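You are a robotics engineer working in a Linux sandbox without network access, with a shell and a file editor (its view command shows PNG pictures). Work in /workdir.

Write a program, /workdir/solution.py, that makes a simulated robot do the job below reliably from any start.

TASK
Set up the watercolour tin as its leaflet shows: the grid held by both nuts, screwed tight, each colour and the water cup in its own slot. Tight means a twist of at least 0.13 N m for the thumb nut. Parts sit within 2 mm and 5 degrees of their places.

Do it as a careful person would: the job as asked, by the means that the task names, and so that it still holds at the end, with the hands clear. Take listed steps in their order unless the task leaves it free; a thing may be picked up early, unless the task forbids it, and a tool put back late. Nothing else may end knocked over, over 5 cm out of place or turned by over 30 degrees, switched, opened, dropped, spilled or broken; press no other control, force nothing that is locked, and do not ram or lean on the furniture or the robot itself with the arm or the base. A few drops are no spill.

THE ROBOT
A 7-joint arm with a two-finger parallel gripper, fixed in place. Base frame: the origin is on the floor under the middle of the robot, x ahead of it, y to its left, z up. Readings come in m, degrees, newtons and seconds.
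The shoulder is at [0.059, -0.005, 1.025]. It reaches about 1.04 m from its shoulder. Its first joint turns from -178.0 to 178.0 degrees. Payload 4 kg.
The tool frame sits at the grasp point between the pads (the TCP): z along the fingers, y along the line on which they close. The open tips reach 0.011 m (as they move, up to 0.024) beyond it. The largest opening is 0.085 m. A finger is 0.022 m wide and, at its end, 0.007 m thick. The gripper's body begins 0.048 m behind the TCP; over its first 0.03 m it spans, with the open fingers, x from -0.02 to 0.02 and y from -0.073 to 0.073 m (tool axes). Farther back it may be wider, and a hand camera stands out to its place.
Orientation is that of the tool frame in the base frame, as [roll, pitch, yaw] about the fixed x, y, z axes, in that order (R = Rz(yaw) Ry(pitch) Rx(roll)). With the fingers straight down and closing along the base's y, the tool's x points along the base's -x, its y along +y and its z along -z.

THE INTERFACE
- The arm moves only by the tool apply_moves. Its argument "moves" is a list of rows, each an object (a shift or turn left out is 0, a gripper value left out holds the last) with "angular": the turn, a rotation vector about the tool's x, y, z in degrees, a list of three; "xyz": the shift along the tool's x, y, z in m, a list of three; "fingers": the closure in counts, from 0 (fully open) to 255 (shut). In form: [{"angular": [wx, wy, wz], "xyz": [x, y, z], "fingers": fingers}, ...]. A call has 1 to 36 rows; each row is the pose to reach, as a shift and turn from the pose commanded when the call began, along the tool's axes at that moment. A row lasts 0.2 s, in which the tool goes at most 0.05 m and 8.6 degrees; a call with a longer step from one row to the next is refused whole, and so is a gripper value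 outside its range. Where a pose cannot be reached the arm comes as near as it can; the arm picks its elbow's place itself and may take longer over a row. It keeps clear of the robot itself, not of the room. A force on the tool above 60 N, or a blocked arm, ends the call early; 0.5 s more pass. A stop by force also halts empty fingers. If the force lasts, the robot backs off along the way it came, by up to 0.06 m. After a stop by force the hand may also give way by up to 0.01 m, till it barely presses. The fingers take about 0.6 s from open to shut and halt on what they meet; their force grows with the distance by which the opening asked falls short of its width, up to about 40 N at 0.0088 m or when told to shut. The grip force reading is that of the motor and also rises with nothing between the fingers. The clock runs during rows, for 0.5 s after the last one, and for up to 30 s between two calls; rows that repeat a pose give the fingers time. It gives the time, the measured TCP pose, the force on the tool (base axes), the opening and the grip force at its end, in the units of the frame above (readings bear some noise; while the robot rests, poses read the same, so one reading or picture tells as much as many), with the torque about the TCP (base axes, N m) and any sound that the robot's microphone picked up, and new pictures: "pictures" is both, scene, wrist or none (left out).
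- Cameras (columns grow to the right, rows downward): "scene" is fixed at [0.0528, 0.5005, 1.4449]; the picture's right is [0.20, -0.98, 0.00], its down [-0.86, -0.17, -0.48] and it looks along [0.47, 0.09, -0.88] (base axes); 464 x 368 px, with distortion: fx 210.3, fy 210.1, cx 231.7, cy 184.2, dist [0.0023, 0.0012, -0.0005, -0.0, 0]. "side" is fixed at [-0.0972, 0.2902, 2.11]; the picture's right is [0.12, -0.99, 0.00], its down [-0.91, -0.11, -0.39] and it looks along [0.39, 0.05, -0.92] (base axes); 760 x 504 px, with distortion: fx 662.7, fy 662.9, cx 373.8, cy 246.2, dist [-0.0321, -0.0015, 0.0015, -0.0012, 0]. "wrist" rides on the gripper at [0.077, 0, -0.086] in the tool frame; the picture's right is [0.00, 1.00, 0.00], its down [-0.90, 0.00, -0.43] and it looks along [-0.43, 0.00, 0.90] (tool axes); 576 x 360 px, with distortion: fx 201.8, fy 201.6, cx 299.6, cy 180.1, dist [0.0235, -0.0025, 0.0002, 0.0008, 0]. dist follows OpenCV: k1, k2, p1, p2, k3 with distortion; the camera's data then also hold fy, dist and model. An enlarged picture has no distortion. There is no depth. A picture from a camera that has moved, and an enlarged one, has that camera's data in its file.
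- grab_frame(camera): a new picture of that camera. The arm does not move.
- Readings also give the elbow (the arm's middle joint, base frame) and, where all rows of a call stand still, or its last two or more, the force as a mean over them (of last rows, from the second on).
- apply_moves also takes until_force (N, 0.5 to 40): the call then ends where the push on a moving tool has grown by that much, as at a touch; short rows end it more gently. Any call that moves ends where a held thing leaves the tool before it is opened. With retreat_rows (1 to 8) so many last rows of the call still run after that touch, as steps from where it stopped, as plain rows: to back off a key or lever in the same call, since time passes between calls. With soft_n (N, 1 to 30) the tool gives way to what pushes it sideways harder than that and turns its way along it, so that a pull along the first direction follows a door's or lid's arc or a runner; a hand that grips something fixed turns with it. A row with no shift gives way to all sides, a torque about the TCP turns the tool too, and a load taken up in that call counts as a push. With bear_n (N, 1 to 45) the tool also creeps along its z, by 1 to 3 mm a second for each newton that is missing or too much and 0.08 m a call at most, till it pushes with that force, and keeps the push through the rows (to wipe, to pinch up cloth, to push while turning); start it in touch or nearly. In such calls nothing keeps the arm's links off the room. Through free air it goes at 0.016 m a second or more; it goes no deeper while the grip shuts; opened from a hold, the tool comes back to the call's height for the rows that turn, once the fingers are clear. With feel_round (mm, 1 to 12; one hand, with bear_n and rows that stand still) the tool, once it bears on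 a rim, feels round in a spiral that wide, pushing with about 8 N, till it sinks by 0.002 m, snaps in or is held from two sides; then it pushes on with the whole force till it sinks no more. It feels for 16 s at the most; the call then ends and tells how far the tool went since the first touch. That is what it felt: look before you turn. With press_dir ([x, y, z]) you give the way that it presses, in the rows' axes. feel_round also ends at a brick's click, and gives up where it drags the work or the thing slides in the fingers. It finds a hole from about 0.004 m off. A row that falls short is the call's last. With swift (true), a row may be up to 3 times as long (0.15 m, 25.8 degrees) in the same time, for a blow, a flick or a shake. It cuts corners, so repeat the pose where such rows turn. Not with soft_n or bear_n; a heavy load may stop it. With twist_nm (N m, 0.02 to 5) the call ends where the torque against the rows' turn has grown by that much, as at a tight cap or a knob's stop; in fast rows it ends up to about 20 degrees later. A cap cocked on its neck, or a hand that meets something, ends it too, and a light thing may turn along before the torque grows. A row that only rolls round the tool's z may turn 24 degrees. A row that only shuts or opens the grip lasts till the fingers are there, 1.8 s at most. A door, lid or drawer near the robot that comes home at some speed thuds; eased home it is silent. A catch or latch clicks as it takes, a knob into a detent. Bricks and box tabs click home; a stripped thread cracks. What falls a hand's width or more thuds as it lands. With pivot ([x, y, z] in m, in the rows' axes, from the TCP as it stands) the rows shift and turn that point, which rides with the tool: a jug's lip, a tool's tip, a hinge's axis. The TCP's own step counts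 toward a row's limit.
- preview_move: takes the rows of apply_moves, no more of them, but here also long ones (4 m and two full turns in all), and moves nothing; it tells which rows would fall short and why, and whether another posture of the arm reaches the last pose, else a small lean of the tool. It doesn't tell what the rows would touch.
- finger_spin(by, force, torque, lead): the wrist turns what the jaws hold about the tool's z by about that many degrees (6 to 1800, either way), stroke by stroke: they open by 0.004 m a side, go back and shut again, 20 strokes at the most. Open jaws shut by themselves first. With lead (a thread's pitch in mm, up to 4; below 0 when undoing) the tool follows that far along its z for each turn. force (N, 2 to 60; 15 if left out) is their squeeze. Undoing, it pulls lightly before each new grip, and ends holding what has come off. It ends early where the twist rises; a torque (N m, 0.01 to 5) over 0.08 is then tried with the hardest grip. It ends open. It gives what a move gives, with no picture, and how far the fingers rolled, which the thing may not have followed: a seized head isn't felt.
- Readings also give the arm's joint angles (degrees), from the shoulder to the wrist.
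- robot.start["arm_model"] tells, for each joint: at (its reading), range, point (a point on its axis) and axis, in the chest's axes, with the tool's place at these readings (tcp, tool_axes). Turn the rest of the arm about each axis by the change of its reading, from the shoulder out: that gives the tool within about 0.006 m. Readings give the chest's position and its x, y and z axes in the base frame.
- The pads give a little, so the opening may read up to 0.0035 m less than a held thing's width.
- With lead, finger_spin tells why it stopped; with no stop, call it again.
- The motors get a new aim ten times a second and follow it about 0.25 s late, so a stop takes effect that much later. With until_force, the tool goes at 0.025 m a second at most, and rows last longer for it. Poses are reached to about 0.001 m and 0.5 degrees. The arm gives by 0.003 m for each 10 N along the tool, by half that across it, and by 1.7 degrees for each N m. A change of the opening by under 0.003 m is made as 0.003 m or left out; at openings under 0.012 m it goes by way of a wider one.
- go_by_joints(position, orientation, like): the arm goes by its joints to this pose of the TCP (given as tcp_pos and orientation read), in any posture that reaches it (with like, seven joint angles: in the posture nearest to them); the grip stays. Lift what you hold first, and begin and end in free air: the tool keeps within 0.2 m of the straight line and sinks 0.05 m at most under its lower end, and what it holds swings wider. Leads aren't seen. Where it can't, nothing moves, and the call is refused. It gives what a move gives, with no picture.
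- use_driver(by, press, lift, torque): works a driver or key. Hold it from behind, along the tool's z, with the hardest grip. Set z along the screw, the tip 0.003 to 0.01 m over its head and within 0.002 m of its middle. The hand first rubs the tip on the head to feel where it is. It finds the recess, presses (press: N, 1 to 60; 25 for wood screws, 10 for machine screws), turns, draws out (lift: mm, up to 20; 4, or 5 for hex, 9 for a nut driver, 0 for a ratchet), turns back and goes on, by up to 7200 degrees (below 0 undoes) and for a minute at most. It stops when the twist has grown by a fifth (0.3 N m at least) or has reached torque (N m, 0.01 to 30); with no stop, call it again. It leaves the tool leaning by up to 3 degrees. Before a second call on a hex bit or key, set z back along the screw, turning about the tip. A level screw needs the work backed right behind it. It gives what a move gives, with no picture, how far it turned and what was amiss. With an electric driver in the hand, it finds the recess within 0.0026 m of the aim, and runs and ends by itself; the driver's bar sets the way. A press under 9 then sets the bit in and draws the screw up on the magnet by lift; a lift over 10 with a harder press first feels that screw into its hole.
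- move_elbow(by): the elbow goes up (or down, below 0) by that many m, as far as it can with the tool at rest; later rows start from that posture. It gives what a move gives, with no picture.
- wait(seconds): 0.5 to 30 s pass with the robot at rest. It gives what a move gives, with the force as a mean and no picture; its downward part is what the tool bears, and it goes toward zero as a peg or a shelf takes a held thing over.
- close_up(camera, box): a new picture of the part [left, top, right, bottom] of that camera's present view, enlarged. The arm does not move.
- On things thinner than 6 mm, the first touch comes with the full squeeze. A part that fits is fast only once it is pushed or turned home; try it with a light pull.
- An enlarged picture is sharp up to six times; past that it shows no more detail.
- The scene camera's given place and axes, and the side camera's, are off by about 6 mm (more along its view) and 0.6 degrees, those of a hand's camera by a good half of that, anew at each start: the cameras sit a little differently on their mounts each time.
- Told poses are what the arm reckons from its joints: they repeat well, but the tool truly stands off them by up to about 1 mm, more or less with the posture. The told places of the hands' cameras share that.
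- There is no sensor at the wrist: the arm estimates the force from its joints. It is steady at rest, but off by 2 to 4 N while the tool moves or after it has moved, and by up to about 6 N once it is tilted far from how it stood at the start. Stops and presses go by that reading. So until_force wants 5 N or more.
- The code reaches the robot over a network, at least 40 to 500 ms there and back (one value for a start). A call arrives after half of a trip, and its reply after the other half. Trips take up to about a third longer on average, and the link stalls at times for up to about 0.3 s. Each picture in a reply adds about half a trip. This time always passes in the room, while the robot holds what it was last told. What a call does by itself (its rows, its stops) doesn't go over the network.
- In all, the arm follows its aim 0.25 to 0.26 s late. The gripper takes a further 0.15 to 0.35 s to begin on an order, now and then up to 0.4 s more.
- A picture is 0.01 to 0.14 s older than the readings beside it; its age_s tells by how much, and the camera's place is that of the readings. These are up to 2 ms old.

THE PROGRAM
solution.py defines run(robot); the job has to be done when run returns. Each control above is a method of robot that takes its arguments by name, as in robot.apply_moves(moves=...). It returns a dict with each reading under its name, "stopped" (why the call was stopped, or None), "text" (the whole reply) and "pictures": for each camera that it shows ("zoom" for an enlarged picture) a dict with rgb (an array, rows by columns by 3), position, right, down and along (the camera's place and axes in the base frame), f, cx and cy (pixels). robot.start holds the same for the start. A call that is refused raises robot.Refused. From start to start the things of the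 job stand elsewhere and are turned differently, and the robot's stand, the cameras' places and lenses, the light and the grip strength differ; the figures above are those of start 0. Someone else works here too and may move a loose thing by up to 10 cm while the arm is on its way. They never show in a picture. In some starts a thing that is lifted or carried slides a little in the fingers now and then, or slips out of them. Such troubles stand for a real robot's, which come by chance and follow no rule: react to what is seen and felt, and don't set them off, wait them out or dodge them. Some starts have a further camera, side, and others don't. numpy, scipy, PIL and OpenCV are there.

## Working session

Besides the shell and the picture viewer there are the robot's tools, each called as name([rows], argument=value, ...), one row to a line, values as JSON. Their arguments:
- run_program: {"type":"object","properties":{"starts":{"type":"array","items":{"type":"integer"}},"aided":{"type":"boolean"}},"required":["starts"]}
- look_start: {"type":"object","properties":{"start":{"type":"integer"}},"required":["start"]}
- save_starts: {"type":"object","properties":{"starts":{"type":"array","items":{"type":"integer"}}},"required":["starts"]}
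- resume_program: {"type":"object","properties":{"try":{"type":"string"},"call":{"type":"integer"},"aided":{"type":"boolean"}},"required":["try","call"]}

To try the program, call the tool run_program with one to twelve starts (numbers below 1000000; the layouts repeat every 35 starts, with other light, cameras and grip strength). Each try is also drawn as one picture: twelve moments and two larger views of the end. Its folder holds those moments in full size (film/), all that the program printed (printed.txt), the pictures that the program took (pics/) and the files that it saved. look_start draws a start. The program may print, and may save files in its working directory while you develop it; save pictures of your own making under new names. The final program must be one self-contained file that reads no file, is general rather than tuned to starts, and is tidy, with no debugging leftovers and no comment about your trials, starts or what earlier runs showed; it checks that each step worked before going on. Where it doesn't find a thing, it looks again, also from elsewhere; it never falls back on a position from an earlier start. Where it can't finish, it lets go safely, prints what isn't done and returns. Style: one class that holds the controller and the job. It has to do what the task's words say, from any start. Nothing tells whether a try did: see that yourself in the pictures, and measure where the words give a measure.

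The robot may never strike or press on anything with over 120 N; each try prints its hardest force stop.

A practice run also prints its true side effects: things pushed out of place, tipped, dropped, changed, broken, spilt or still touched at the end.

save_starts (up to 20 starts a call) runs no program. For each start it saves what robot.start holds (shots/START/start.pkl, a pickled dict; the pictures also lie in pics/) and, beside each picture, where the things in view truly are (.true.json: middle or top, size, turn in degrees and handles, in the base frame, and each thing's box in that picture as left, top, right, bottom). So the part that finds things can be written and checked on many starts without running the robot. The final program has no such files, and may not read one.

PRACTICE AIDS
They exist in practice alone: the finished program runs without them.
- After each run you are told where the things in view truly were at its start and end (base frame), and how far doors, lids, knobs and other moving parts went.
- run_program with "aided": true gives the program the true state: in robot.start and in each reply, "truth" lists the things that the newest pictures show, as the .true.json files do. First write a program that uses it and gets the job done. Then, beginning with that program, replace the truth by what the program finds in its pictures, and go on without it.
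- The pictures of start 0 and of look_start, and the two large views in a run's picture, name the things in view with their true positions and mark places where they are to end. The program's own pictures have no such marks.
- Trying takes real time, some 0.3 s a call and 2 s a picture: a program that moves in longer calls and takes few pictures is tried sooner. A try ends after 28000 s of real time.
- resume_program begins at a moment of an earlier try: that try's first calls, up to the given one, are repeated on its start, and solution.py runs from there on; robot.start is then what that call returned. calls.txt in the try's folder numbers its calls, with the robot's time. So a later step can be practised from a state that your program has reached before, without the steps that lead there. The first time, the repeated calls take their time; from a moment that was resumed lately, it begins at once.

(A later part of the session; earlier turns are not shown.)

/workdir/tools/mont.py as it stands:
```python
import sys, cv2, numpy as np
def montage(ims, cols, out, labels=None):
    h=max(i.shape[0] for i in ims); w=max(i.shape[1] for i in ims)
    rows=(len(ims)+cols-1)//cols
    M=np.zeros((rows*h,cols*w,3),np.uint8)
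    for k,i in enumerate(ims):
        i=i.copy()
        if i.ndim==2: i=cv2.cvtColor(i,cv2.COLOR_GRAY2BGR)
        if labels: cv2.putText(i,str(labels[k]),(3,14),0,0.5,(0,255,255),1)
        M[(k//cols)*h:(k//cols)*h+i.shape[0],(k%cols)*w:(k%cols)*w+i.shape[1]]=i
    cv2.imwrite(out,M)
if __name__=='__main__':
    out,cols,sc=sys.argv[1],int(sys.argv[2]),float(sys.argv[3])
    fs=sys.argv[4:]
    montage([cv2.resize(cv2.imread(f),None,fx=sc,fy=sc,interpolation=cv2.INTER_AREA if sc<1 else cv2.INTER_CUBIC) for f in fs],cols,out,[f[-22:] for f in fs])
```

View /workdir/view/m1.png

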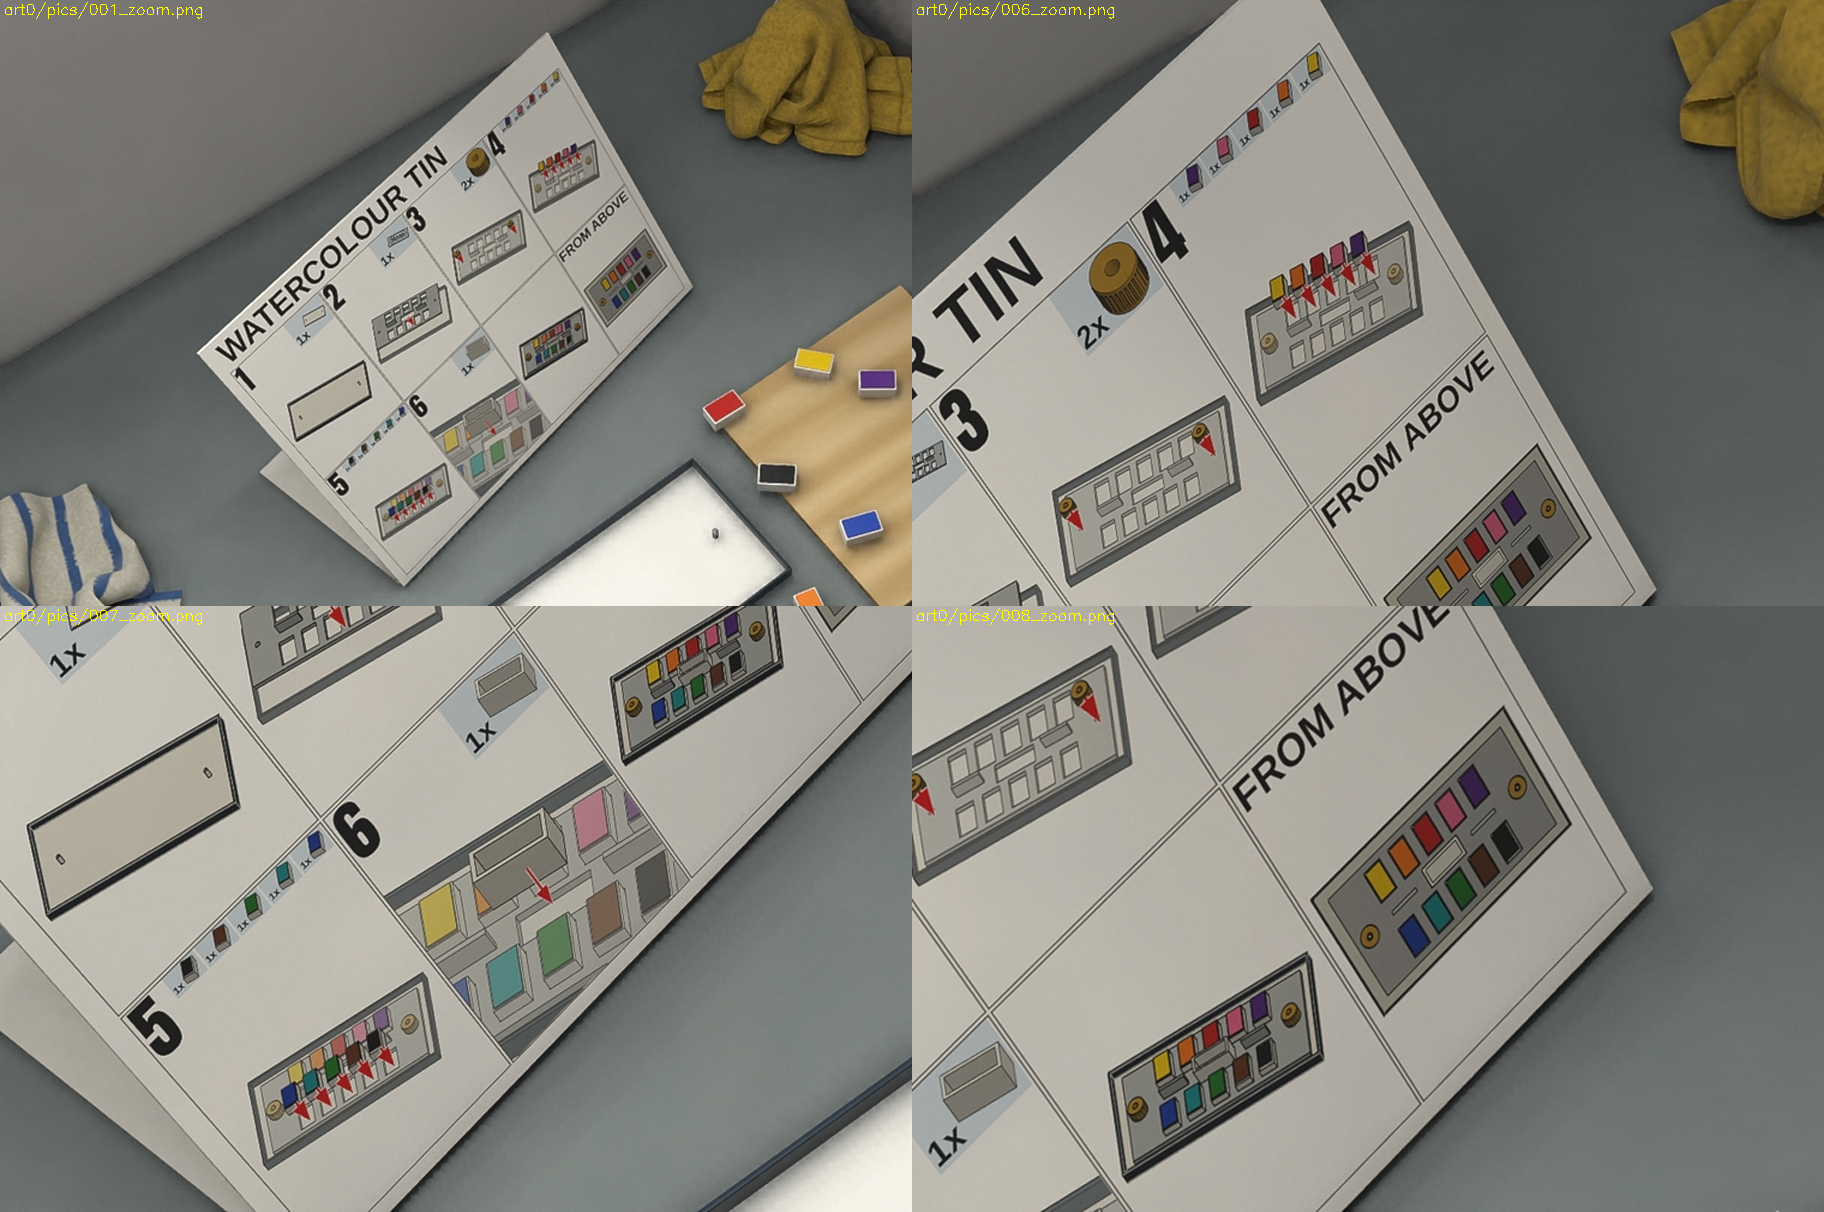

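View /workdir/view/m2.png

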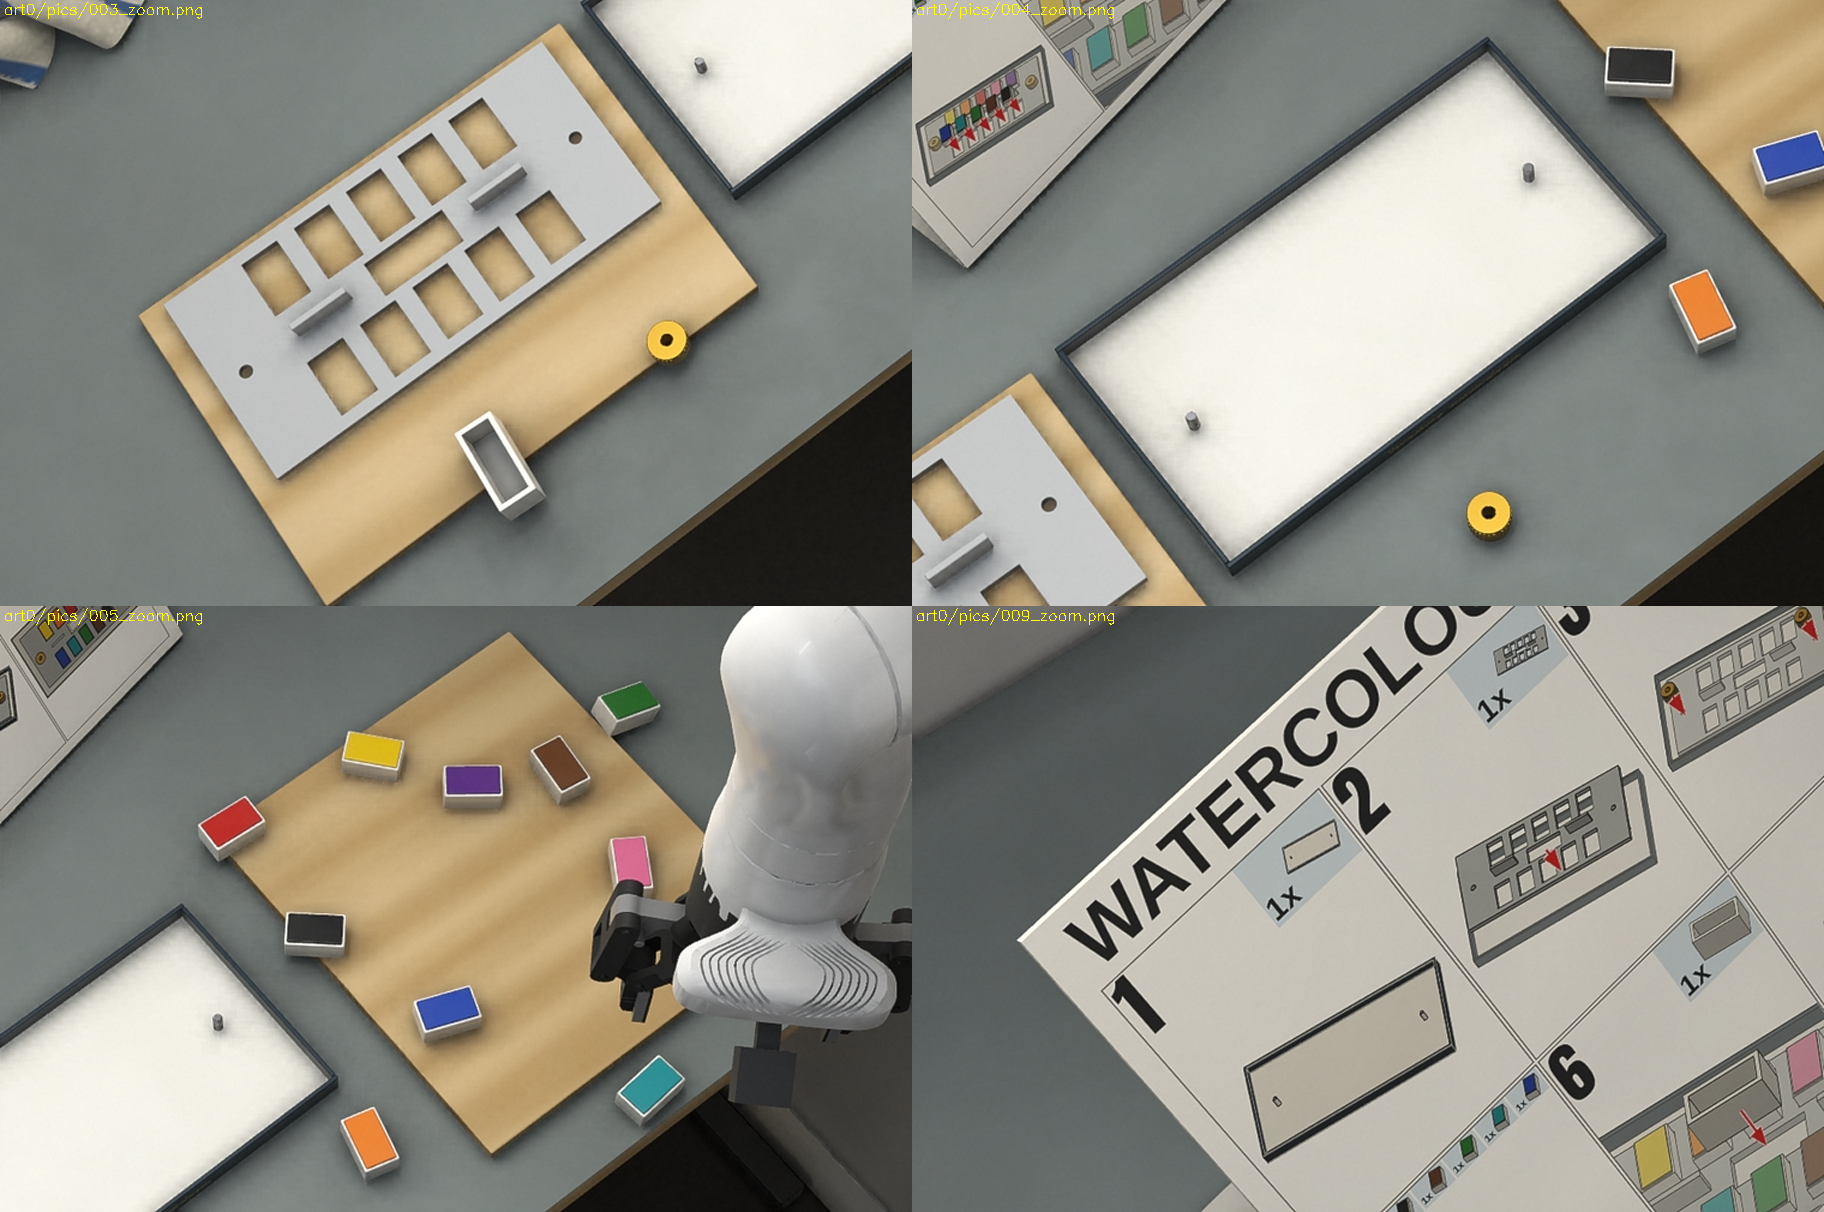

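```bash
cd /workdir; cat > solution.py <<'E'
import numpy as np
def proj(p,X):
    d=np.array(X)-p['position']; z=d@p['along']
    return np.array([p['cx']+p['f']*(d@p['right'])/z, p['cy']+p['f']*(d@p['down'])/z])
def run(robot):
    tr=robot.start['truth']
    print(type(tr), str(tr)[:300])
    things=tr['things'] if isinstance(tr,dict) and 'things' in tr else tr
    tin=[t for t in things if t['name']=='studio paint tin'][0]
    c=np.array(tin['centre']); a=np.radians(tin['yaw']); ex=np.array([np.cos(a),np.sin(a),0]); ey=np.array([-np.sin(a),np.cos(a),0])
    X=c+0.13*ex+0.185*ey+[0,0,0.06]
    for cam in ('scene','side'):
        p=robot.start['pictures'][cam]
        u=proj(p,X); r=p['f']*0.1/np.linalg.norm(X-p['position'])
        try: robot.close_up(camera=cam, box=[int(u[0]-r),int(u[1]-r),int(u[0]+r),int(u[1]+r)])
        except robot.Refused as e: print(e)
E
```

```text
(no output)
```

View /workdir/runs/004_start0/film.png

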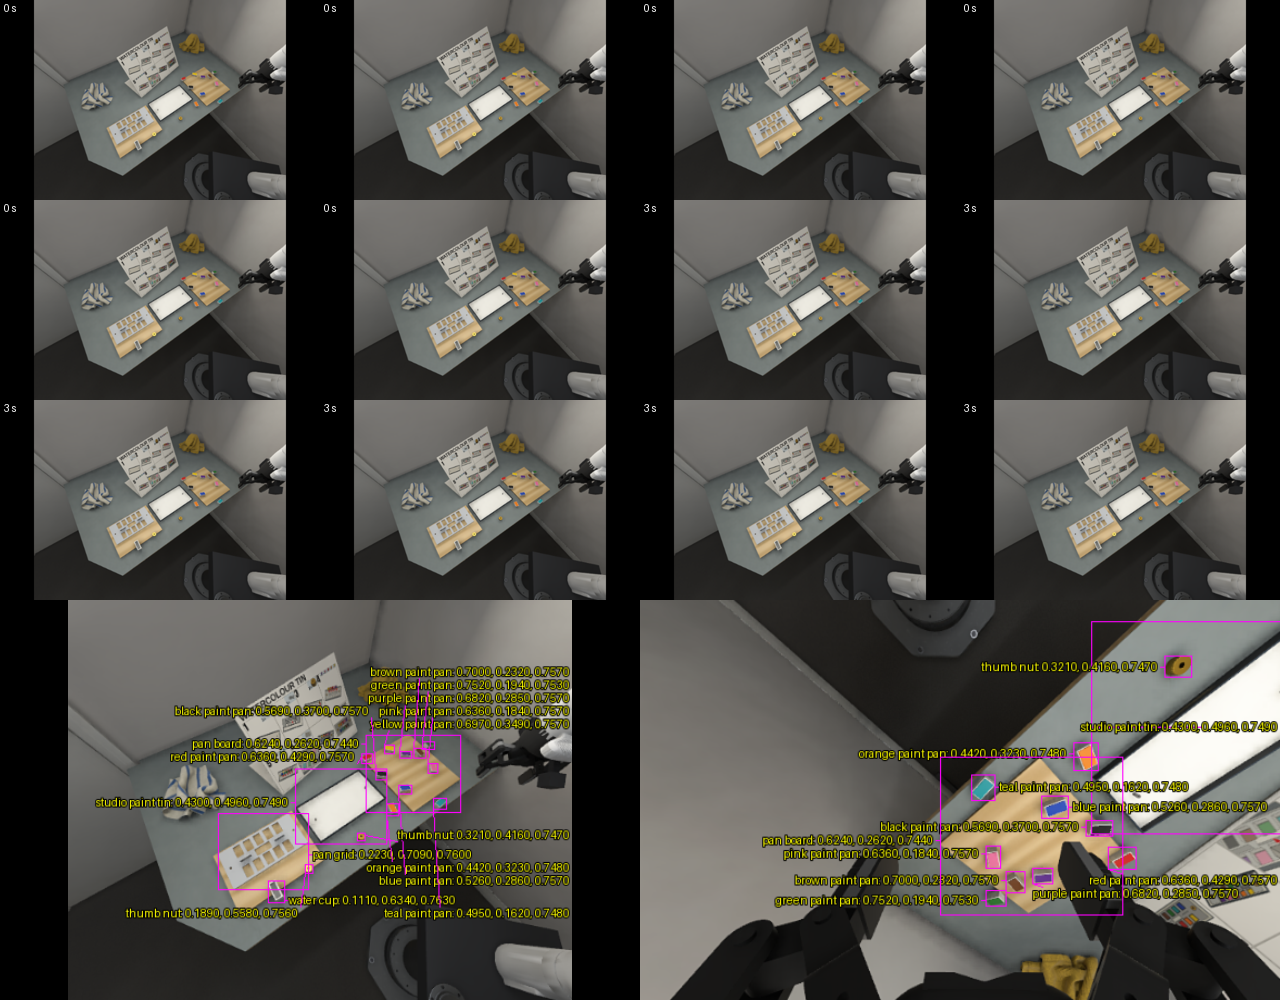

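run_program(starts=[1,8,29,37,60,1003], aided=true)

```text
start 1: the program ran to its end; ended at 0 s after 2 calls; force stops 0; side effects: none; picture: runs/005_start1/film.png
truly, at the start (base frame, m): studio paint tin middle [0.475, 0.382, 0.749], turned -45.0 degrees; pan grid middle [0.257, 0.616, 0.76], turned -45.0 degrees; water cup middle [0.071, 0.601, 0.761], turned -169.0 degrees; yellow paint pan middle [0.786, 0.052, 0.748], turned 70.0 degrees; orange paint pan middle [0.717, 0.05, 0.757], turned 68.0 degrees; red paint pan middle [0.518, 0.51, 0.748], turned -78.0 degrees; pink paint pan middle [0.389, 0.244, 0.748], turned -124.0 degrees; purple paint pan middle [0.663, 0.317, 0.757], turned 70.0 degrees; blue paint pan middle [0.62, 0.044, 0.757], turned 99.0 degrees; teal paint pan middle [0.684, 0.204, 0.757], turned -140.0 degrees; green paint pan middle [0.82, 0.136, 0.754], turned -111.0 degrees; brown paint pan middle [0.731, 0.126, 0.757], turned -53.0 degrees; black paint pan middle [0.739, 0.181, 0.757], turned 47.0 degrees; thumb nut middle [0.135, 0.484, 0.747], turned 138.0 degrees; thumb nut middle [0.31, 0.386, 0.747], turned -67.0 degrees; pan board middle [0.655, 0.155, 0.744], turned -45.0 degrees
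truly, at the end (base frame, m): studio paint tin middle [0.475, 0.382, 0.749], turned -45.0 degrees; pan grid middle [0.257, 0.616, 0.76], turned -45.0 degrees; water cup middle [0.071, 0.601, 0.761], turned -169.0 degrees; yellow paint pan middle [0.786, 0.052, 0.748], turned 70.0 degrees; orange paint pan middle [0.717, 0.05, 0.757], turned 68.0 degrees; red paint pan middle [0.518, 0.51, 0.748], turned -78.0 degrees; pink paint pan middle [0.389, 0.244, 0.748], turned -124.0 degrees; purple paint pan middle [0.663, 0.317, 0.757], turned 70.0 degrees; blue paint pan middle [0.62, 0.044, 0.757], turned 99.0 degrees; teal paint pan middle [0.684, 0.204, 0.757], turned -140.0 degrees; green paint pan middle [0.82, 0.136, 0.754], turned -111.0 degrees; brown paint pan middle [0.731, 0.126, 0.757], turned -53.0 degrees; black paint pan middle [0.739, 0.181, 0.757], turned 47.0 degrees; thumb nut middle [0.135, 0.484, 0.747], turned 138.0 degrees; thumb nut middle [0.31, 0.386, 0.747], turned -67.0 degrees; pan board middle [0.655, 0.155, 0.744], turned -45.0 degrees
<class 'list'> [{'name': 'studio paint tin', 'centre': [0.475, 0.382, 0.749], 'size': [0.28, 0.15, 0.018], 'yaw': -45.0, 'tilt': 0, 'foot_top_z': [0.74, 0.758]}, {'name': 'pan grid', 'centre': [0.257, 0.616, 0.76], 'size': [0.25, 0.122, 0.022], 'yaw': -45.0, 'tilt': 0, 'foot_top_z': [0.749, 0.771]}, {'name': 'wate

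start 8: the program ran to its end; ended at 1 s after 2 calls; force stops 0; side effects: none; picture: runs/005_start8/film.png
truly, at the start (base frame, m): studio paint tin middle [0.404, 0.453, 0.749], turned -45.0 degrees; pan grid middle [0.183, 0.682, 0.76], turned -41.0 degrees; water cup middle [0.059, 0.592, 0.759], turned 33.0 degrees; yellow paint pan middle [0.285, 0.378, 0.748], turned -45.0 degrees; orange paint pan middle [0.683, 0.368, 0.751], turned -101.0 degrees; red paint pan middle [0.33, 0.297, 0.748], turned 116.0 degrees; pink paint pan middle [0.594, 0.293, 0.757], turned -114.0 degrees; purple paint pan middle [0.363, 0.224, 0.748], turned -142.0 degrees; blue paint pan middle [0.5, 0.121, 0.755], turned -91.0 degrees; teal paint pan middle [0.52, 0.261, 0.757], turned -65.0 degrees; green paint pan middle [0.75, 0.166, 0.748], turned 166.0 degrees; brown paint pan middle [0.665, 0.204, 0.757], turned -55.0 degrees; black paint pan middle [0.767, 0.254, 0.755], turned -99.0 degrees; thumb nut middle [0.16, 0.506, 0.75], turned -35.0 degrees; thumb nut middle [0.255, 0.41, 0.747], turned 34.0 degrees; pan board middle [0.589, 0.236, 0.744], turned -47.0 degrees
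truly, at the end (base frame, m): studio paint tin middle [0.404, 0.453, 0.749], turned -45.0 degrees; pan grid middle [0.183, 0.682, 0.76], turned -41.0 degrees; water cup middle [0.059, 0.592, 0.759], turned 33.0 degrees; yellow paint pan middle [0.285, 0.378, 0.748], turned -45.0 degrees; orange paint pan middle [0.683, 0.368, 0.751], turned -101.0 degrees; red paint pan middle [0.33, 0.297, 0.748], turned 116.0 degrees; pink paint pan middle [0.594, 0.293, 0.757], turned -114.0 degrees; purple paint pan middle [0.363, 0.224, 0.748], turned -142.0 degrees; blue paint pan middle [0.5, 0.121, 0.755], turned -91.0 degrees; teal paint pan middle [0.52, 0.261, 0.757], turned -65.0 degrees; green paint pan middle [0.75, 0.166, 0.748], turned 166.0 degrees; brown paint pan middle [0.665, 0.204, 0.757], turned -55.0 degrees; black paint pan middle [0.767, 0.254, 0.755], turned -99.0 degrees; thumb nut middle [0.16, 0.506, 0.75], turned -35.0 degrees; thumb nut middle [0.255, 0.41, 0.747], turned 34.0 degrees; pan board middle [0.589, 0.236, 0.744], turned -47.0 degrees
<class 'list'> [{'name': 'studio paint tin', 'centre': [0.404, 0.453, 0.749], 'size': [0.28, 0.15, 0.018], 'yaw': -45.0, 'tilt': 0, 'foot_top_z': [0.74, 0.758]}, {'name': 'pan grid', 'centre': [0.183, 0.682, 0.76], 'size': [0.25, 0.122, 0.022], 'yaw': -41.0, 'tilt': 0, 'foot_top_z': [0.749, 0.771]}, {'name': 'wate

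start 29: the program ran to its end; ended at 0 s after 2 calls; force stops 0; side effects: none; picture: runs/005_start29/film.png
truly, at the start (base frame, m): studio paint tin middle [0.508, 0.188, 0.749], turned -93.0 degrees; pan grid middle [0.518, 0.503, 0.76], turned -88.0 degrees; water cup middle [0.377, 0.598, 0.762], turned -166.0 degrees; yellow paint pan middle [0.699, -0.208, 0.748], turned 175.0 degrees; orange paint pan middle [0.398, 0.027, 0.754], turned 2.0 degrees; red paint pan middle [0.349, 0.081, 0.748], turned 107.0 degrees; pink paint pan middle [0.361, -0.299, 0.748], turned -2.0 degrees; purple paint pan middle [0.653, -0.076, 0.748], turned 151.0 degrees; blue paint pan middle [0.56, -0.217, 0.757], turned 165.0 degrees; teal paint pan middle [0.536, -0.095, 0.757], turned 31.0 degrees; green paint pan middle [0.382, 0.192, 0.748], turned 78.0 degrees; brown paint pan middle [0.51, -0.181, 0.757], turned -98.0 degrees; black paint pan middle [0.372, 0.282, 0.748], turned -151.0 degrees; thumb nut middle [0.343, 0.462, 0.747], turned -97.0 degrees; thumb nut middle [0.342, 0.368, 0.747], turned -150.0 degrees; pan board middle [0.476, -0.106, 0.744], turned -90.0 degrees
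truly, at the end (base frame, m): studio paint tin middle [0.508, 0.188, 0.749], turned -93.0 degrees; pan grid middle [0.518, 0.503, 0.76], turned -88.0 degrees; water cup middle [0.377, 0.598, 0.762], turned -166.0 degrees; yellow paint pan middle [0.699, -0.208, 0.748], turned 175.0 degrees; orange paint pan middle [0.398, 0.027, 0.754], turned 2.0 degrees; red paint pan middle [0.349, 0.081, 0.748], turned 107.0 degrees; pink paint pan middle [0.361, -0.299, 0.748], turned -2.0 degrees; purple paint pan middle [0.653, -0.076, 0.748], turned 151.0 degrees; blue paint pan middle [0.56, -0.217, 0.757], turned 165.0 degrees; teal paint pan middle [0.536, -0.095, 0.757], turned 31.0 degrees; green paint pan middle [0.382, 0.192, 0.748], turned 78.0 degrees; brown paint pan middle [0.51, -0.181, 0.757], turned -98.0 degrees; black paint pan middle [0.372, 0.282, 0.748], turned -151.0 degrees; thumb nut middle [0.343, 0.462, 0.747], turned -97.0 degrees; thumb nut middle [0.342, 0.368, 0.747], turned -150.0 degrees; pan board middle [0.476, -0.106, 0.744], turned -90.0 degrees
<class 'list'> [{'name': 'studio paint tin', 'centre': [0.508, 0.188, 0.749], 'size': [0.28, 0.15, 0.018], 'yaw': -93.0, 'tilt': 0, 'foot_top_z': [0.74, 0.758]}, {'name': 'pan grid', 'centre': [0.518, 0.503, 0.76], 'size': [0.25, 0.122, 0.022], 'yaw': -88.0, 'tilt': 0, 'foot_top_z': [0.749, 0.771]}, {'name': 'wate

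start 37: the program ran to its end; ended at 1 s after 2 calls; force stops 0; side effects: none; picture: runs/005_start37/film.png
truly, at the start (base frame, m): studio paint tin middle [0.445, 0.418, 0.749], turned -48.0 degrees; pan grid middle [0.217, 0.641, 0.76], turned -40.0 degrees; water cup middle [0.023, 0.584, 0.754], turned -50.0 degrees; yellow paint pan middle [0.612, 0.146, 0.757], turned 71.0 degrees; orange paint pan middle [0.761, 0.064, 0.748], turned -130.0 degrees; red paint pan middle [0.743, 0.104, 0.751], turned 165.0 degrees; pink paint pan middle [0.575, 0.292, 0.757], turned 33.0 degrees; purple paint pan middle [0.542, 0.143, 0.757], turned -45.0 degrees; blue paint pan middle [0.721, 0.221, 0.757], turned -79.0 degrees; teal paint pan middle [0.59, 0.072, 0.757], turned 26.0 degrees; green paint pan middle [0.315, 0.319, 0.748], turned 154.0 degrees; brown paint pan middle [0.7, 0.162, 0.757], turned -53.0 degrees; black paint pan middle [0.656, 0.088, 0.757], turned 53.0 degrees; thumb nut middle [0.062, 0.531, 0.747], turned 70.0 degrees; thumb nut middle [0.233, 0.393, 0.747], turned -94.0 degrees; grid board middle [0.196, 0.616, 0.744], turned -40.0 degrees
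truly, at the end (base frame, m): studio paint tin middle [0.445, 0.418, 0.749], turned -48.0 degrees; pan grid middle [0.217, 0.641, 0.76], turned -40.0 degrees; water cup middle [0.023, 0.584, 0.754], turned -50.0 degrees; yellow paint pan middle [0.612, 0.146, 0.757], turned 71.0 degrees; orange paint pan middle [0.761, 0.064, 0.748], turned -130.0 degrees; red paint pan middle [0.743, 0.104, 0.751], turned 165.0 degrees; pink paint pan middle [0.575, 0.292, 0.757], turned 33.0 degrees; purple paint pan middle [0.542, 0.143, 0.757], turned -45.0 degrees; blue paint pan middle [0.721, 0.221, 0.757], turned -79.0 degrees; teal paint pan middle [0.59, 0.072, 0.757], turned 26.0 degrees; green paint pan middle [0.315, 0.319, 0.748], turned 154.0 degrees; brown paint pan middle [0.7, 0.162, 0.757], turned -53.0 degrees; black paint pan middle [0.656, 0.088, 0.757], turned 53.0 degrees; thumb nut middle [0.062, 0.531, 0.747], turned 70.0 degrees; thumb nut middle [0.233, 0.393, 0.747], turned -94.0 degrees; grid board middle [0.196, 0.616, 0.744], turned -40.0 degrees
<class 'list'> [{'name': 'studio paint tin', 'centre': [0.445, 0.418, 0.749], 'size': [0.28, 0.15, 0.018], 'yaw': -48.0, 'tilt': 0, 'foot_top_z': [0.74, 0.758]}, {'name': 'pan grid', 'centre': [0.217, 0.641, 0.76], 'size': [0.25, 0.122, 0.022], 'yaw': -40.0, 'tilt': 0, 'foot_top_z': [0.749, 0.771]}, {'name': 'wate

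start 60: the program ran to its end; ended at 1 s after 2 calls; force stops 0; side effects: none; picture: runs/005_start60/film.png
truly, at the start (base frame, m): studio paint tin middle [0.306, 0.407, 0.749], turned -44.0 degrees; pan grid middle [0.085, 0.649, 0.76], turned -46.0 degrees; water cup middle [-0.065, 0.621, 0.763], turned 120.0 degrees; yellow paint pan middle [0.42, 0.244, 0.757], turned 24.0 degrees; orange paint pan middle [0.388, 0.073, 0.748], turned 46.0 degrees; red paint pan middle [0.694, 0.189, 0.748], turned 97.0 degrees; pink paint pan middle [0.456, 0.435, 0.748], turned 157.0 degrees; purple paint pan middle [0.296, 0.236, 0.748], turned 26.0 degrees; blue paint pan middle [0.467, -0.013, 0.751], turned 178.0 degrees; teal paint pan middle [0.671, 0.311, 0.748], turned -97.0 degrees; green paint pan middle [0.512, 0.353, 0.757], turned -159.0 degrees; brown paint pan middle [0.57, 0.162, 0.757], turned -51.0 degrees; black paint pan middle [0.612, 0.383, 0.748], turned 148.0 degrees; thumb nut middle [0.03, 0.465, 0.747], turned -23.0 degrees; thumb nut middle [0.164, 0.307, 0.747], turned -38.0 degrees; pan board middle [0.492, 0.189, 0.744], turned -43.0 degrees
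truly, at the end (base frame, m): studio paint tin middle [0.306, 0.407, 0.749], turned -44.0 degrees; pan grid middle [0.085, 0.649, 0.76], turned -46.0 degrees; water cup middle [-0.065, 0.621, 0.763], turned 120.0 degrees; yellow paint pan middle [0.42, 0.244, 0.757], turned 24.0 degrees; orange paint pan middle [0.388, 0.073, 0.748], turned 46.0 degrees; red paint pan middle [0.694, 0.189, 0.748], turned 97.0 degrees; pink paint pan middle [0.456, 0.435, 0.748], turned 157.0 degrees; purple paint pan middle [0.296, 0.236, 0.748], turned 26.0 degrees; blue paint pan middle [0.467, -0.013, 0.751], turned 178.0 degrees; teal paint pan middle [0.671, 0.311, 0.748], turned -97.0 degrees; green paint pan middle [0.512, 0.353, 0.757], turned -159.0 degrees; brown paint pan middle [0.57, 0.162, 0.757], turned -51.0 degrees; black paint pan middle [0.612, 0.383, 0.748], turned 148.0 degrees; thumb nut middle [0.03, 0.465, 0.747], turned -23.0 degrees; thumb nut middle [0.164, 0.307, 0.747], turned -38.0 degrees; pan board middle [0.492, 0.189, 0.744], turned -43.0 degrees
<class 'list'> [{'name': 'studio paint tin', 'centre': [0.306, 0.407, 0.749], 'size': [0.28, 0.15, 0.018], 'yaw': -44.0, 'tilt': 0, 'foot_top_z': [0.74, 0.758]}, {'name': 'pan grid', 'centre': [0.085, 0.649, 0.76], 'size': [0.25, 0.122, 0.022], 'yaw': -46.0, 'tilt': 0, 'foot_top_z': [0.749, 0.771]}, {'name': 'wate

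start 1003: the program ran to its end; ended at 1 s after 2 calls; force stops 0; side effects: none; picture: runs/005_start1003/film.png
truly, at the start (base frame, m): studio paint tin middle [0.404, 0.381, 0.749], turned -47.0 degrees; pan grid middle [0.187, 0.603, 0.76], turned -45.0 degrees; water cup middle [0.027, 0.593, 0.763], turned 12.0 degrees; yellow paint pan middle [0.595, 0.086, 0.757], turned -19.0 degrees; orange paint pan middle [0.673, -0.067, 0.748], turned 101.0 degrees; red paint pan middle [0.578, -0.015, 0.757], turned 163.0 degrees; pink paint pan middle [0.736, 0.261, 0.748], turned 157.0 degrees; purple paint pan middle [0.37, 0.234, 0.748], turned -89.0 degrees; blue paint pan middle [0.397, 0.154, 0.752], turned -10.0 degrees; teal paint pan middle [0.547, 0.206, 0.757], turned -87.0 degrees; green paint pan middle [0.603, 0.241, 0.757], turned -175.0 degrees; brown paint pan middle [0.665, 0.126, 0.757], turned -53.0 degrees; black paint pan middle [0.302, 0.281, 0.748], turned 58.0 degrees; thumb nut middle [0.129, 0.416, 0.747], turned 90.0 degrees; thumb nut middle [0.194, 0.346, 0.747], turned -142.0 degrees; pan board middle [0.588, 0.156, 0.744], turned -45.0 degrees
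truly, at the end (base frame, m): studio paint tin middle [0.404, 0.381, 0.749], turned -47.0 degrees; pan grid middle [0.187, 0.603, 0.76], turned -45.0 degrees; water cup middle [0.027, 0.593, 0.763], turned 12.0 degrees; yellow paint pan middle [0.595, 0.086, 0.757], turned -19.0 degrees; orange paint pan middle [0.673, -0.067, 0.748], turned 101.0 degrees; red paint pan middle [0.578, -0.015, 0.757], turned 163.0 degrees; pink paint pan middle [0.736, 0.261, 0.748], turned 157.0 degrees; purple paint pan middle [0.37, 0.234, 0.748], turned -89.0 degrees; blue paint pan middle [0.397, 0.154, 0.752], turned -10.0 degrees; teal paint pan middle [0.547, 0.206, 0.757], turned -87.0 degrees; green paint pan middle [0.603, 0.241, 0.757], turned -175.0 degrees; brown paint pan middle [0.665, 0.126, 0.757], turned -53.0 degrees; black paint pan middle [0.302, 0.281, 0.748], turned 58.0 degrees; thumb nut middle [0.129, 0.416, 0.747], turned 90.0 degrees; thumb nut middle [0.194, 0.346, 0.747], turned -142.0 degrees; pan board middle [0.588, 0.156, 0.744], turned -45.0 degrees
<class 'list'> [{'name': 'studio paint tin', 'centre': [0.404, 0.381, 0.749], 'size': [0.28, 0.15, 0.018], 'yaw': -47.0, 'tilt': 0, 'foot_top_z': [0.74, 0.758]}, {'name': 'pan grid', 'centre': [0.187, 0.603, 0.76], 'size': [0.25, 0.122, 0.022], 'yaw': -45.0, 'tilt': 0, 'foot_top_z': [0.749, 0.771]}, {'name': 'wate
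```

```bash
cd /workdir; python3 tools/mont.py view/m1.png 4 0.6 runs/005_start*/pics/00[12]*zoom.png; ls runs/005_start1
```

```text
calls.txt
film
film.png
pics
printed.txt
solution.py
```

View /workdir/view/m1.png

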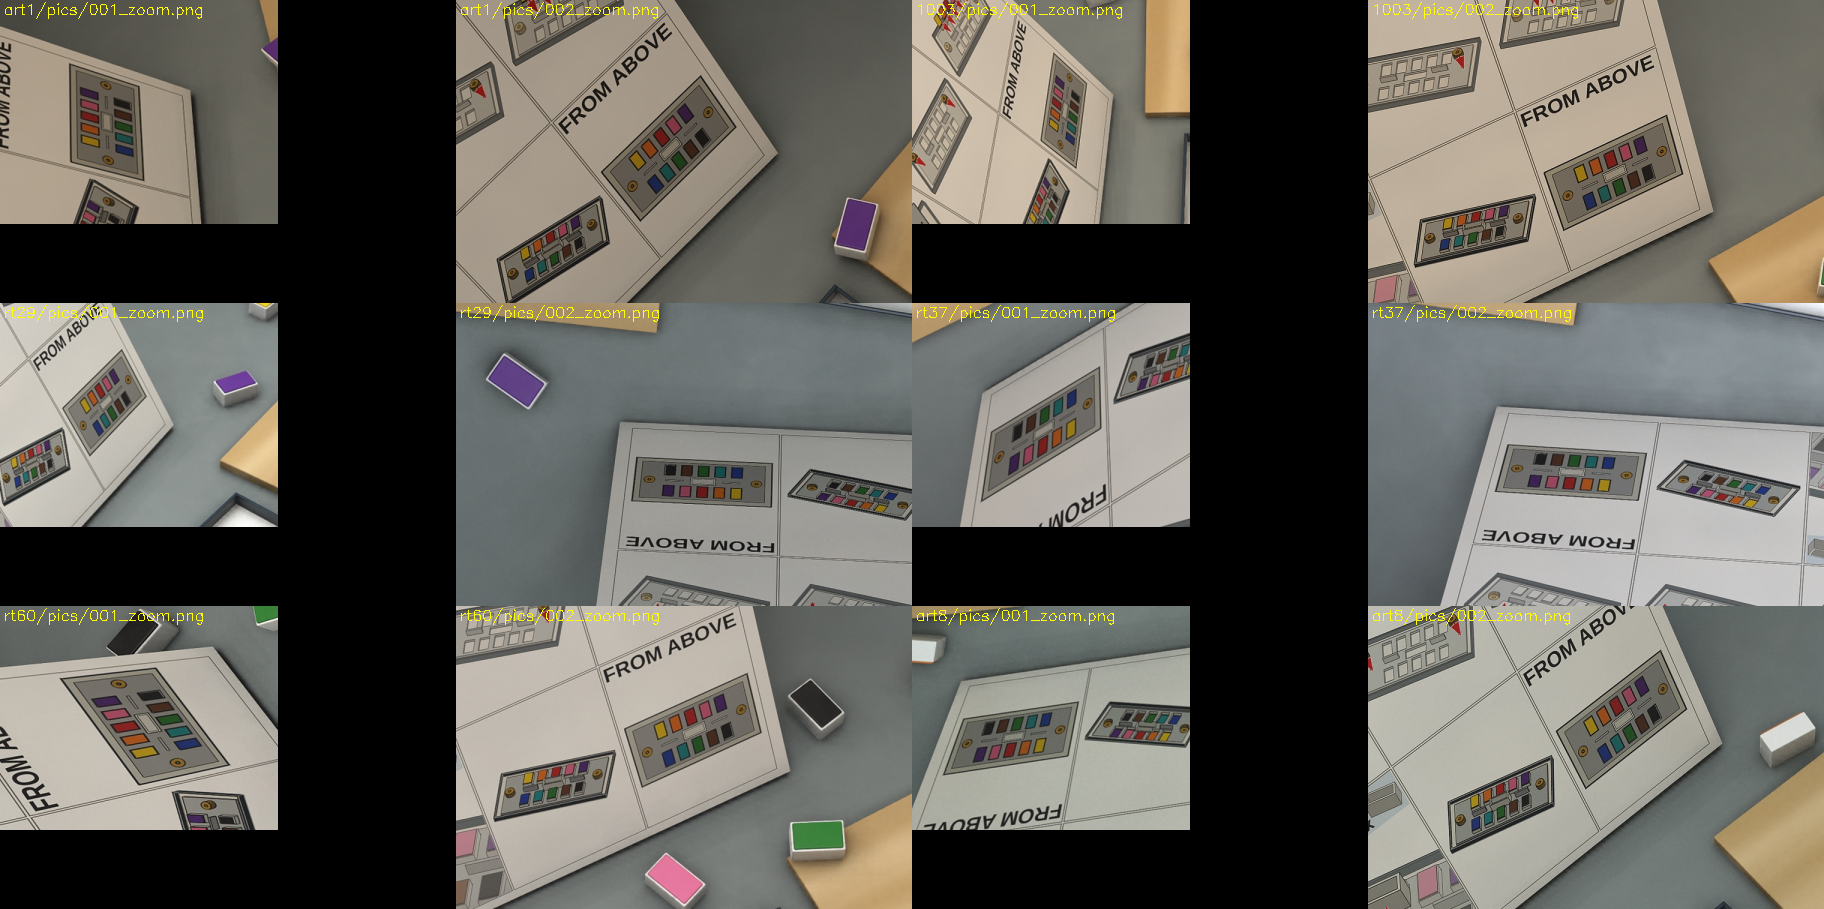

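```bash
cd /workdir; mkdir -p dev; cat > dev/base.py <<'E'
import numpy as np, cv2, pickle, os, sys
from scipy.spatial.transform import Rotation as Rot
def Rz(a): return Rot.from_euler('z',a,degrees=True).as_matrix()
def Ry(a): return Rot.from_euler('y',a,degrees=True).as_matrix()
def Rx(a): return Rot.from_euler('x',a,degrees=True).as_matrix()
def down(yaw,pitch=0): return Rz(yaw)@Rx(180)@Ry(pitch)
def proj(p,X):
    d=np.array(X)-p['position']; z=d@p['along']
    return np.array([p['cx']+p['f']*(d@p['right'])/z, p['cy']+p['f']*(d@p['down'])/z])
class C:
    def __init__(s,robot):
        s.r=robot; s.log=[]; s.take(robot.start); s.wr=robot.start['pictures'].get('wrist')
    def take(s,r,tag=None):
        if 'tcp_pos' in r:
            s.last=r; s.p=np.array(r['tcp_pos']); s.R=Rot.from_euler('xyz',r['orientation'],degrees=True).as_matrix()
        return r
    def say(s,tag=''):
        r=s.last; print(tag,r['time_s'],r['tcp_pos'],r['orientation'],'F',r['ft_force'],'T',r['wrist_torque'],'gap',r['finger_gap'],r['gripper_force'],'q',r['joint angles'],r['stopped'])
    def rows(s,p,R,step=0.035,ang=7,fingers=None,hold=1):
        d=s.R.T@(np.array(p)-s.p); w=Rot.from_matrix(s.R.T@R).as_rotvec(degrees=True)
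        n=int(max(1,np.ceil(np.linalg.norm(d)/step),np.ceil(np.linalg.norm(w)/ang)))
        rows=[dict(xyz=(d*k/n).tolist(),angular=(w*k/n).tolist()) for k in list(range(1,n+1))+[n]*hold]
        if fingers is not None:
            for r in rows: r['fingers']=int(fingers)
        return rows
    def move(s,p,R=None,step=0.035,ang=7,fingers=None,hold=1,**kw):
        if R is None: R=s.R
        return s.take(s.r.apply_moves(moves=s.rows(p,R,step,ang,fingers,hold),**kw))
    def grip(s,f,n=4):
        return s.take(s.r.apply_moves(moves=[dict(fingers=int(f))]*n))
    def joints(s,p,R,like=None):
        kw={} if like is None else dict(like=like)
        return s.take(s.r.go_by_joints(position=list(map(float,p)),orientation=Rot.from_matrix(R).as_euler('xyz',degrees=True).tolist(),**kw))
    def frame(s,tag):
        r=s.r.grab_frame(camera='wrist'); s.wr=r['pictures']['wrist']; s.rec(tag,s.wr,r); return s.wr
    def rec(s,tag,pic,r):
        s.log.append(dict(tag=tag,pic=pic,p=s.p.copy(),R=s.R.copy(),last={k:v for k,v in s.last.items() if k!='pictures'},truth=r.get('truth')))
    def zoom(s,tag,X,k):
        w=dict(s.wr); w['position']=s.p+s.R@[0.077,0,-0.086]; w['right']=s.R@[0,1,0]; w['down']=s.R@[-0.9027,0,-0.4303]; w['along']=s.R@[-0.4303,0,0.9027]
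        u=proj(w,X); hw,hh=288/k,180/k
        u=np.clip(u,[hw,hh],[576-hw,360-hh])
        r=s.r.close_up(camera='wrist',box=[int(u[0]-hw),int(u[1]-hh),int(u[0]-hw)+int(2*hw),int(u[1]-hh)+int(2*hh)])
        s.rec(tag,r['pictures']['zoom'],r); return r['pictures']['zoom']
    def save(s):
        pickle.dump(s.log,open('log.pkl','wb'))
def thing(tr,name,k=0): return [t for t in tr if t['name']==name][k]
E
cat > dev/e1.py <<'E'
def run(robot):
    print(os.getcwd(), os.listdir('.'), os.path.exists('/workdir/dev'))
    c=C(robot); tr=robot.start['truth']
    tin=thing(tr,'studio paint tin'); grid=thing(tr,'pan grid')
    T=np.array(tin['centre']); G=np.array(grid['centre'])
    c.joints([T[0]-0.05,T[1]-0.05,0.98],down(45),like=[45,25,0,85,0,70,0]); c.say('j')
    print(c.last['text'])
    for name,X in (('grid',G),('tin',T)):
        for yaw,h in ((45,0.14),(-45,0.14),(135,0.14),(45,0.08)):
            R=down(yaw); p=X+[0,0,h]-R[:,0]*0.05
            c.move(p,R); c.say(name); c.move(p,R); c.say(name)
            c.frame(name); 
            ex=Rz(-45)[:,0]
            for dx in (-0.07,0.07): c.zoom(name,X+ex*dx,2.2 if h>0.1 else 1.8)
    for name in ('thumb nut','water cup','blue paint pan'):
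        X=np.array(thing(tr,name)['centre'])
        for yaw in (0,90):
            R=down(yaw); p=X+[0,0,0.06]
            c.move(c.p*[1,1,0]+[0,0,0.86]); c.move(p*[1,1,0]+[0,0,0.86],R);c.move(p,R); c.say(name)
            c.zoom(name,X,5)
    c.move(c.p+[0,0,0.05])
    for f in (0,60,120,150,180,220,255):
        c.grip(f); c.say('f%d'%f); c.frame('f%d'%f)
    c.zoom('tips',c.p+c.R[:,2]*0.015,5)
    c.save()
E
cat dev/base.py dev/e1.py > solution.py
```

```text
(no output)
```

run_program(starts=[0], aided=true)

```text
start 0: the program ran to its end; ended at 110 s after 81 calls; force stops 0; side effects: none; picture: runs/006_start0/film.png
truly, at the start (base frame, m): studio paint tin middle [0.43, 0.496, 0.749], turned -44.0 degrees; pan grid middle [0.223, 0.709, 0.76], turned -45.0 degrees; water cup middle [0.111, 0.634, 0.763], turned 41.0 degrees; yellow paint pan middle [0.697, 0.349, 0.757], turned 175.0 degrees; orange paint pan middle [0.442, 0.323, 0.748], turned -59.0 degrees; red paint pan middle [0.636, 0.429, 0.757], turned 42.0 degrees; pink paint pan middle [0.636, 0.184, 0.757], turned 102.0 degrees; purple paint pan middle [0.682, 0.285, 0.757], turned 7.0 degrees; blue paint pan middle [0.526, 0.286, 0.757], turned -156.0 degrees; teal paint pan middle [0.495, 0.162, 0.748], turned -130.0 degrees; green paint pan middle [0.752, 0.194, 0.753], turned -142.0 degrees; brown paint pan middle [0.7, 0.232, 0.757], turned -53.0 degrees; black paint pan middle [0.569, 0.37, 0.757], turned -176.0 degrees; thumb nut middle [0.189, 0.558, 0.756], turned 82.0 degrees; thumb nut middle [0.321, 0.416, 0.747], turned -171.0 degrees; pan board middle [0.624, 0.262, 0.744], turned -45.0 degrees
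truly, at the end (base frame, m): studio paint tin middle [0.43, 0.496, 0.749], turned -44.0 degrees; pan grid middle [0.223, 0.709, 0.76], turned -45.0 degrees; water cup middle [0.111, 0.634, 0.763], turned 41.0 degrees; yellow paint pan middle [0.697, 0.349, 0.757], turned 175.0 degrees; orange paint pan middle [0.442, 0.323, 0.748], turned -59.0 degrees; red paint pan middle [0.636, 0.429, 0.757], turned 42.0 degrees; pink paint pan middle [0.636, 0.184, 0.757], turned 102.0 degrees; purple paint pan middle [0.682, 0.285, 0.757], turned 7.0 degrees; blue paint pan middle [0.526, 0.286, 0.757], turned -156.0 degrees; teal paint pan middle [0.495, 0.162, 0.748], turned -130.0 degrees; green paint pan middle [0.752, 0.194, 0.753], turned -142.0 degrees; brown paint pan middle [0.7, 0.232, 0.757], turned -53.0 degrees; black paint pan middle [0.569, 0.37, 0.757], turned -176.0 degrees; thumb nut middle [0.189, 0.558, 0.756], turned 82.0 degrees; thumb nut middle [0.321, 0.416, 0.747], turned -171.0 degrees; pan board middle [0.624, 0.262, 0.744], turned -45.0 degrees
, -0.15] gap 0.0852 0.1 q [46.4, 49.1, -4.8, 60.0, 3.7, 71.2, 84.0] None
tin 52.5 [0.3953, 0.4597, 0.8285] [-180.0, -0.2, 44.9] F [0.2, 0.1, -0.8] T [0.06, 0.06, 0.05] gap 0.0852 0.0 q [62.5, 47.2, 16.3, 77.5, -14.2, 57.1, 1.5] None
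tin 53.6 [0.3944, 0.4603, 0.8288] [-180.0, -0.2, 45.0] F [0.1, 0.7, -0.9] T [-0.02, 0.1, 0.04] gap 0.0852 0.1 q [63.4, 47.4, 17.8, 77.5, -15.5, 57.4, 2.3] None
thumb nut 60.6 [0.1887, 0.5578, 0.8157] [179.7, -0.1, -0.2] F [2.0, -0.1, -1.1] T [-0.16, 0.25, 0.02] gap 0.0852 0.1 q [91.6, 50.5, 28.0, 76.8, -24.7, 59.0, -59.6] None
thumb nut 67.0 [0.1885, 0.5576, 0.8157] [-179.7, 0.0, 90.0] F [0.5, -0.4, 0.2] T [0.07, 0.08, 0.1] gap 0.0852 0.0 q [80.4, 48.3, 6.9, 76.6, -6.6, 55.6, 17.9] None
water cup 73.3 [0.111, 0.6336, 0.8236] [-179.9, 0.1, 0.1] F [0.7, -1.4, 0.0] T [0.34, 0.07, 0.02] gap 0.0852 0.2 q [96.4, 57.3, 27.0, 58.9, -24.4, 68.7, -71.6] None
water cup 79.6 [0.1107, 0.6333, 0.8228] [180.0, 0.2, 89.9] F [-0.1, 0.3, 1.1] T [-0.07, -0.19, -0.12] gap 0.0852 0.0 q [89.0, 56.1, 8.9, 58.0, -8.0, 66.7, 9.1] None
blue paint pan 86.6 [0.5257, 0.2865, 0.8169] [179.9, -0.2, -0.2] F [0.5, -0.3, 0.5] T [0.17, 0.08, 0.05] gap 0.0852 0.1 q [48.2, 47.6, 29.7, 83.8, -26.2, 55.5, -11.9] None
blue paint pan 92.9 [0.5263, 0.2866, 0.8174] [-179.9, 0.0, 90.0] F [0.6, -0.7, 0.6] T [0.13, 0.05, 0.04] gap 0.0852 0.2 q [35.9, 45.4, 7.9, 82.8, -7.2, 52.4, 64.1] None
f0 96.0 [0.526, 0.2862, 0.8674] [-179.9, 0.0, 90.0] F [1.0, -3.0, 0.0] T [0.49, 0.21, 0.0] gap 0.0852 0.1 q [35.9, 41.4, 7.9, 80.1, -6.1, 59.0, 63.3] None
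f60 98.2 [0.526, 0.2862, 0.8674] [-179.9, 0.0, 90.0] F [0.9, -2.9, 0.0] T [0.46, 0.2, 0.0] gap 0.0652 0.1 q [35.9, 41.4, 7.9, 80.1, -6.1, 59.0, 63.3] None
f120 100.4 [0.5259, 0.2862, 0.8674] [-179.9, 0.0, 90.0] F [0.9, -2.9, 0.0] T [0.49, 0.18, 0.01] gap 0.0452 0.0 q [35.9, 41.4, 7.9, 80.1, -6.1, 59.0, 63.3] None
f150 102.3 [0.5259, 0.2862, 0.8674] [-179.9, 0.0, 90.0] F [1.0, -3.0, 0.1] T [0.49, 0.2, 0.01] gap 0.0352 0.1 q [35.9, 41.4, 7.9, 80.1, -6.1, 59.0, 63.3] None
f180 104.5 [0.526, 0.2862, 0.8674] [-179.9, 0.0, 90.0] F [1.0, -2.9, 0.1] T [0.47, 0.2, -0.01] gap 0.0252 0.1 q [35.9, 41.4, 7.9, 80.1, -6.1, 59.0, 63.3] None
f220 106.8 [0.5259, 0.2862, 0.8674] [-179.9, 0.0, 90.0] F [1.0, -2.9, 0.1] T [0.47, 0.19, 0.0] gap 0.0112 0.0 q [35.9, 41.4, 7.9, 80.1, -6.1, 59.0, 63.3] None
f255 109.0 [0.526, 0.2862, 0.8674] [-179.9, 0.0, 90.0] F [1.0, -2.9, 0.1] T [0.46, 0.21, 0.01] gap 0.0 30.5 q [35.9, 41.4, 7.9, 80.1, -6.1, 59.0, 63.3] None
```

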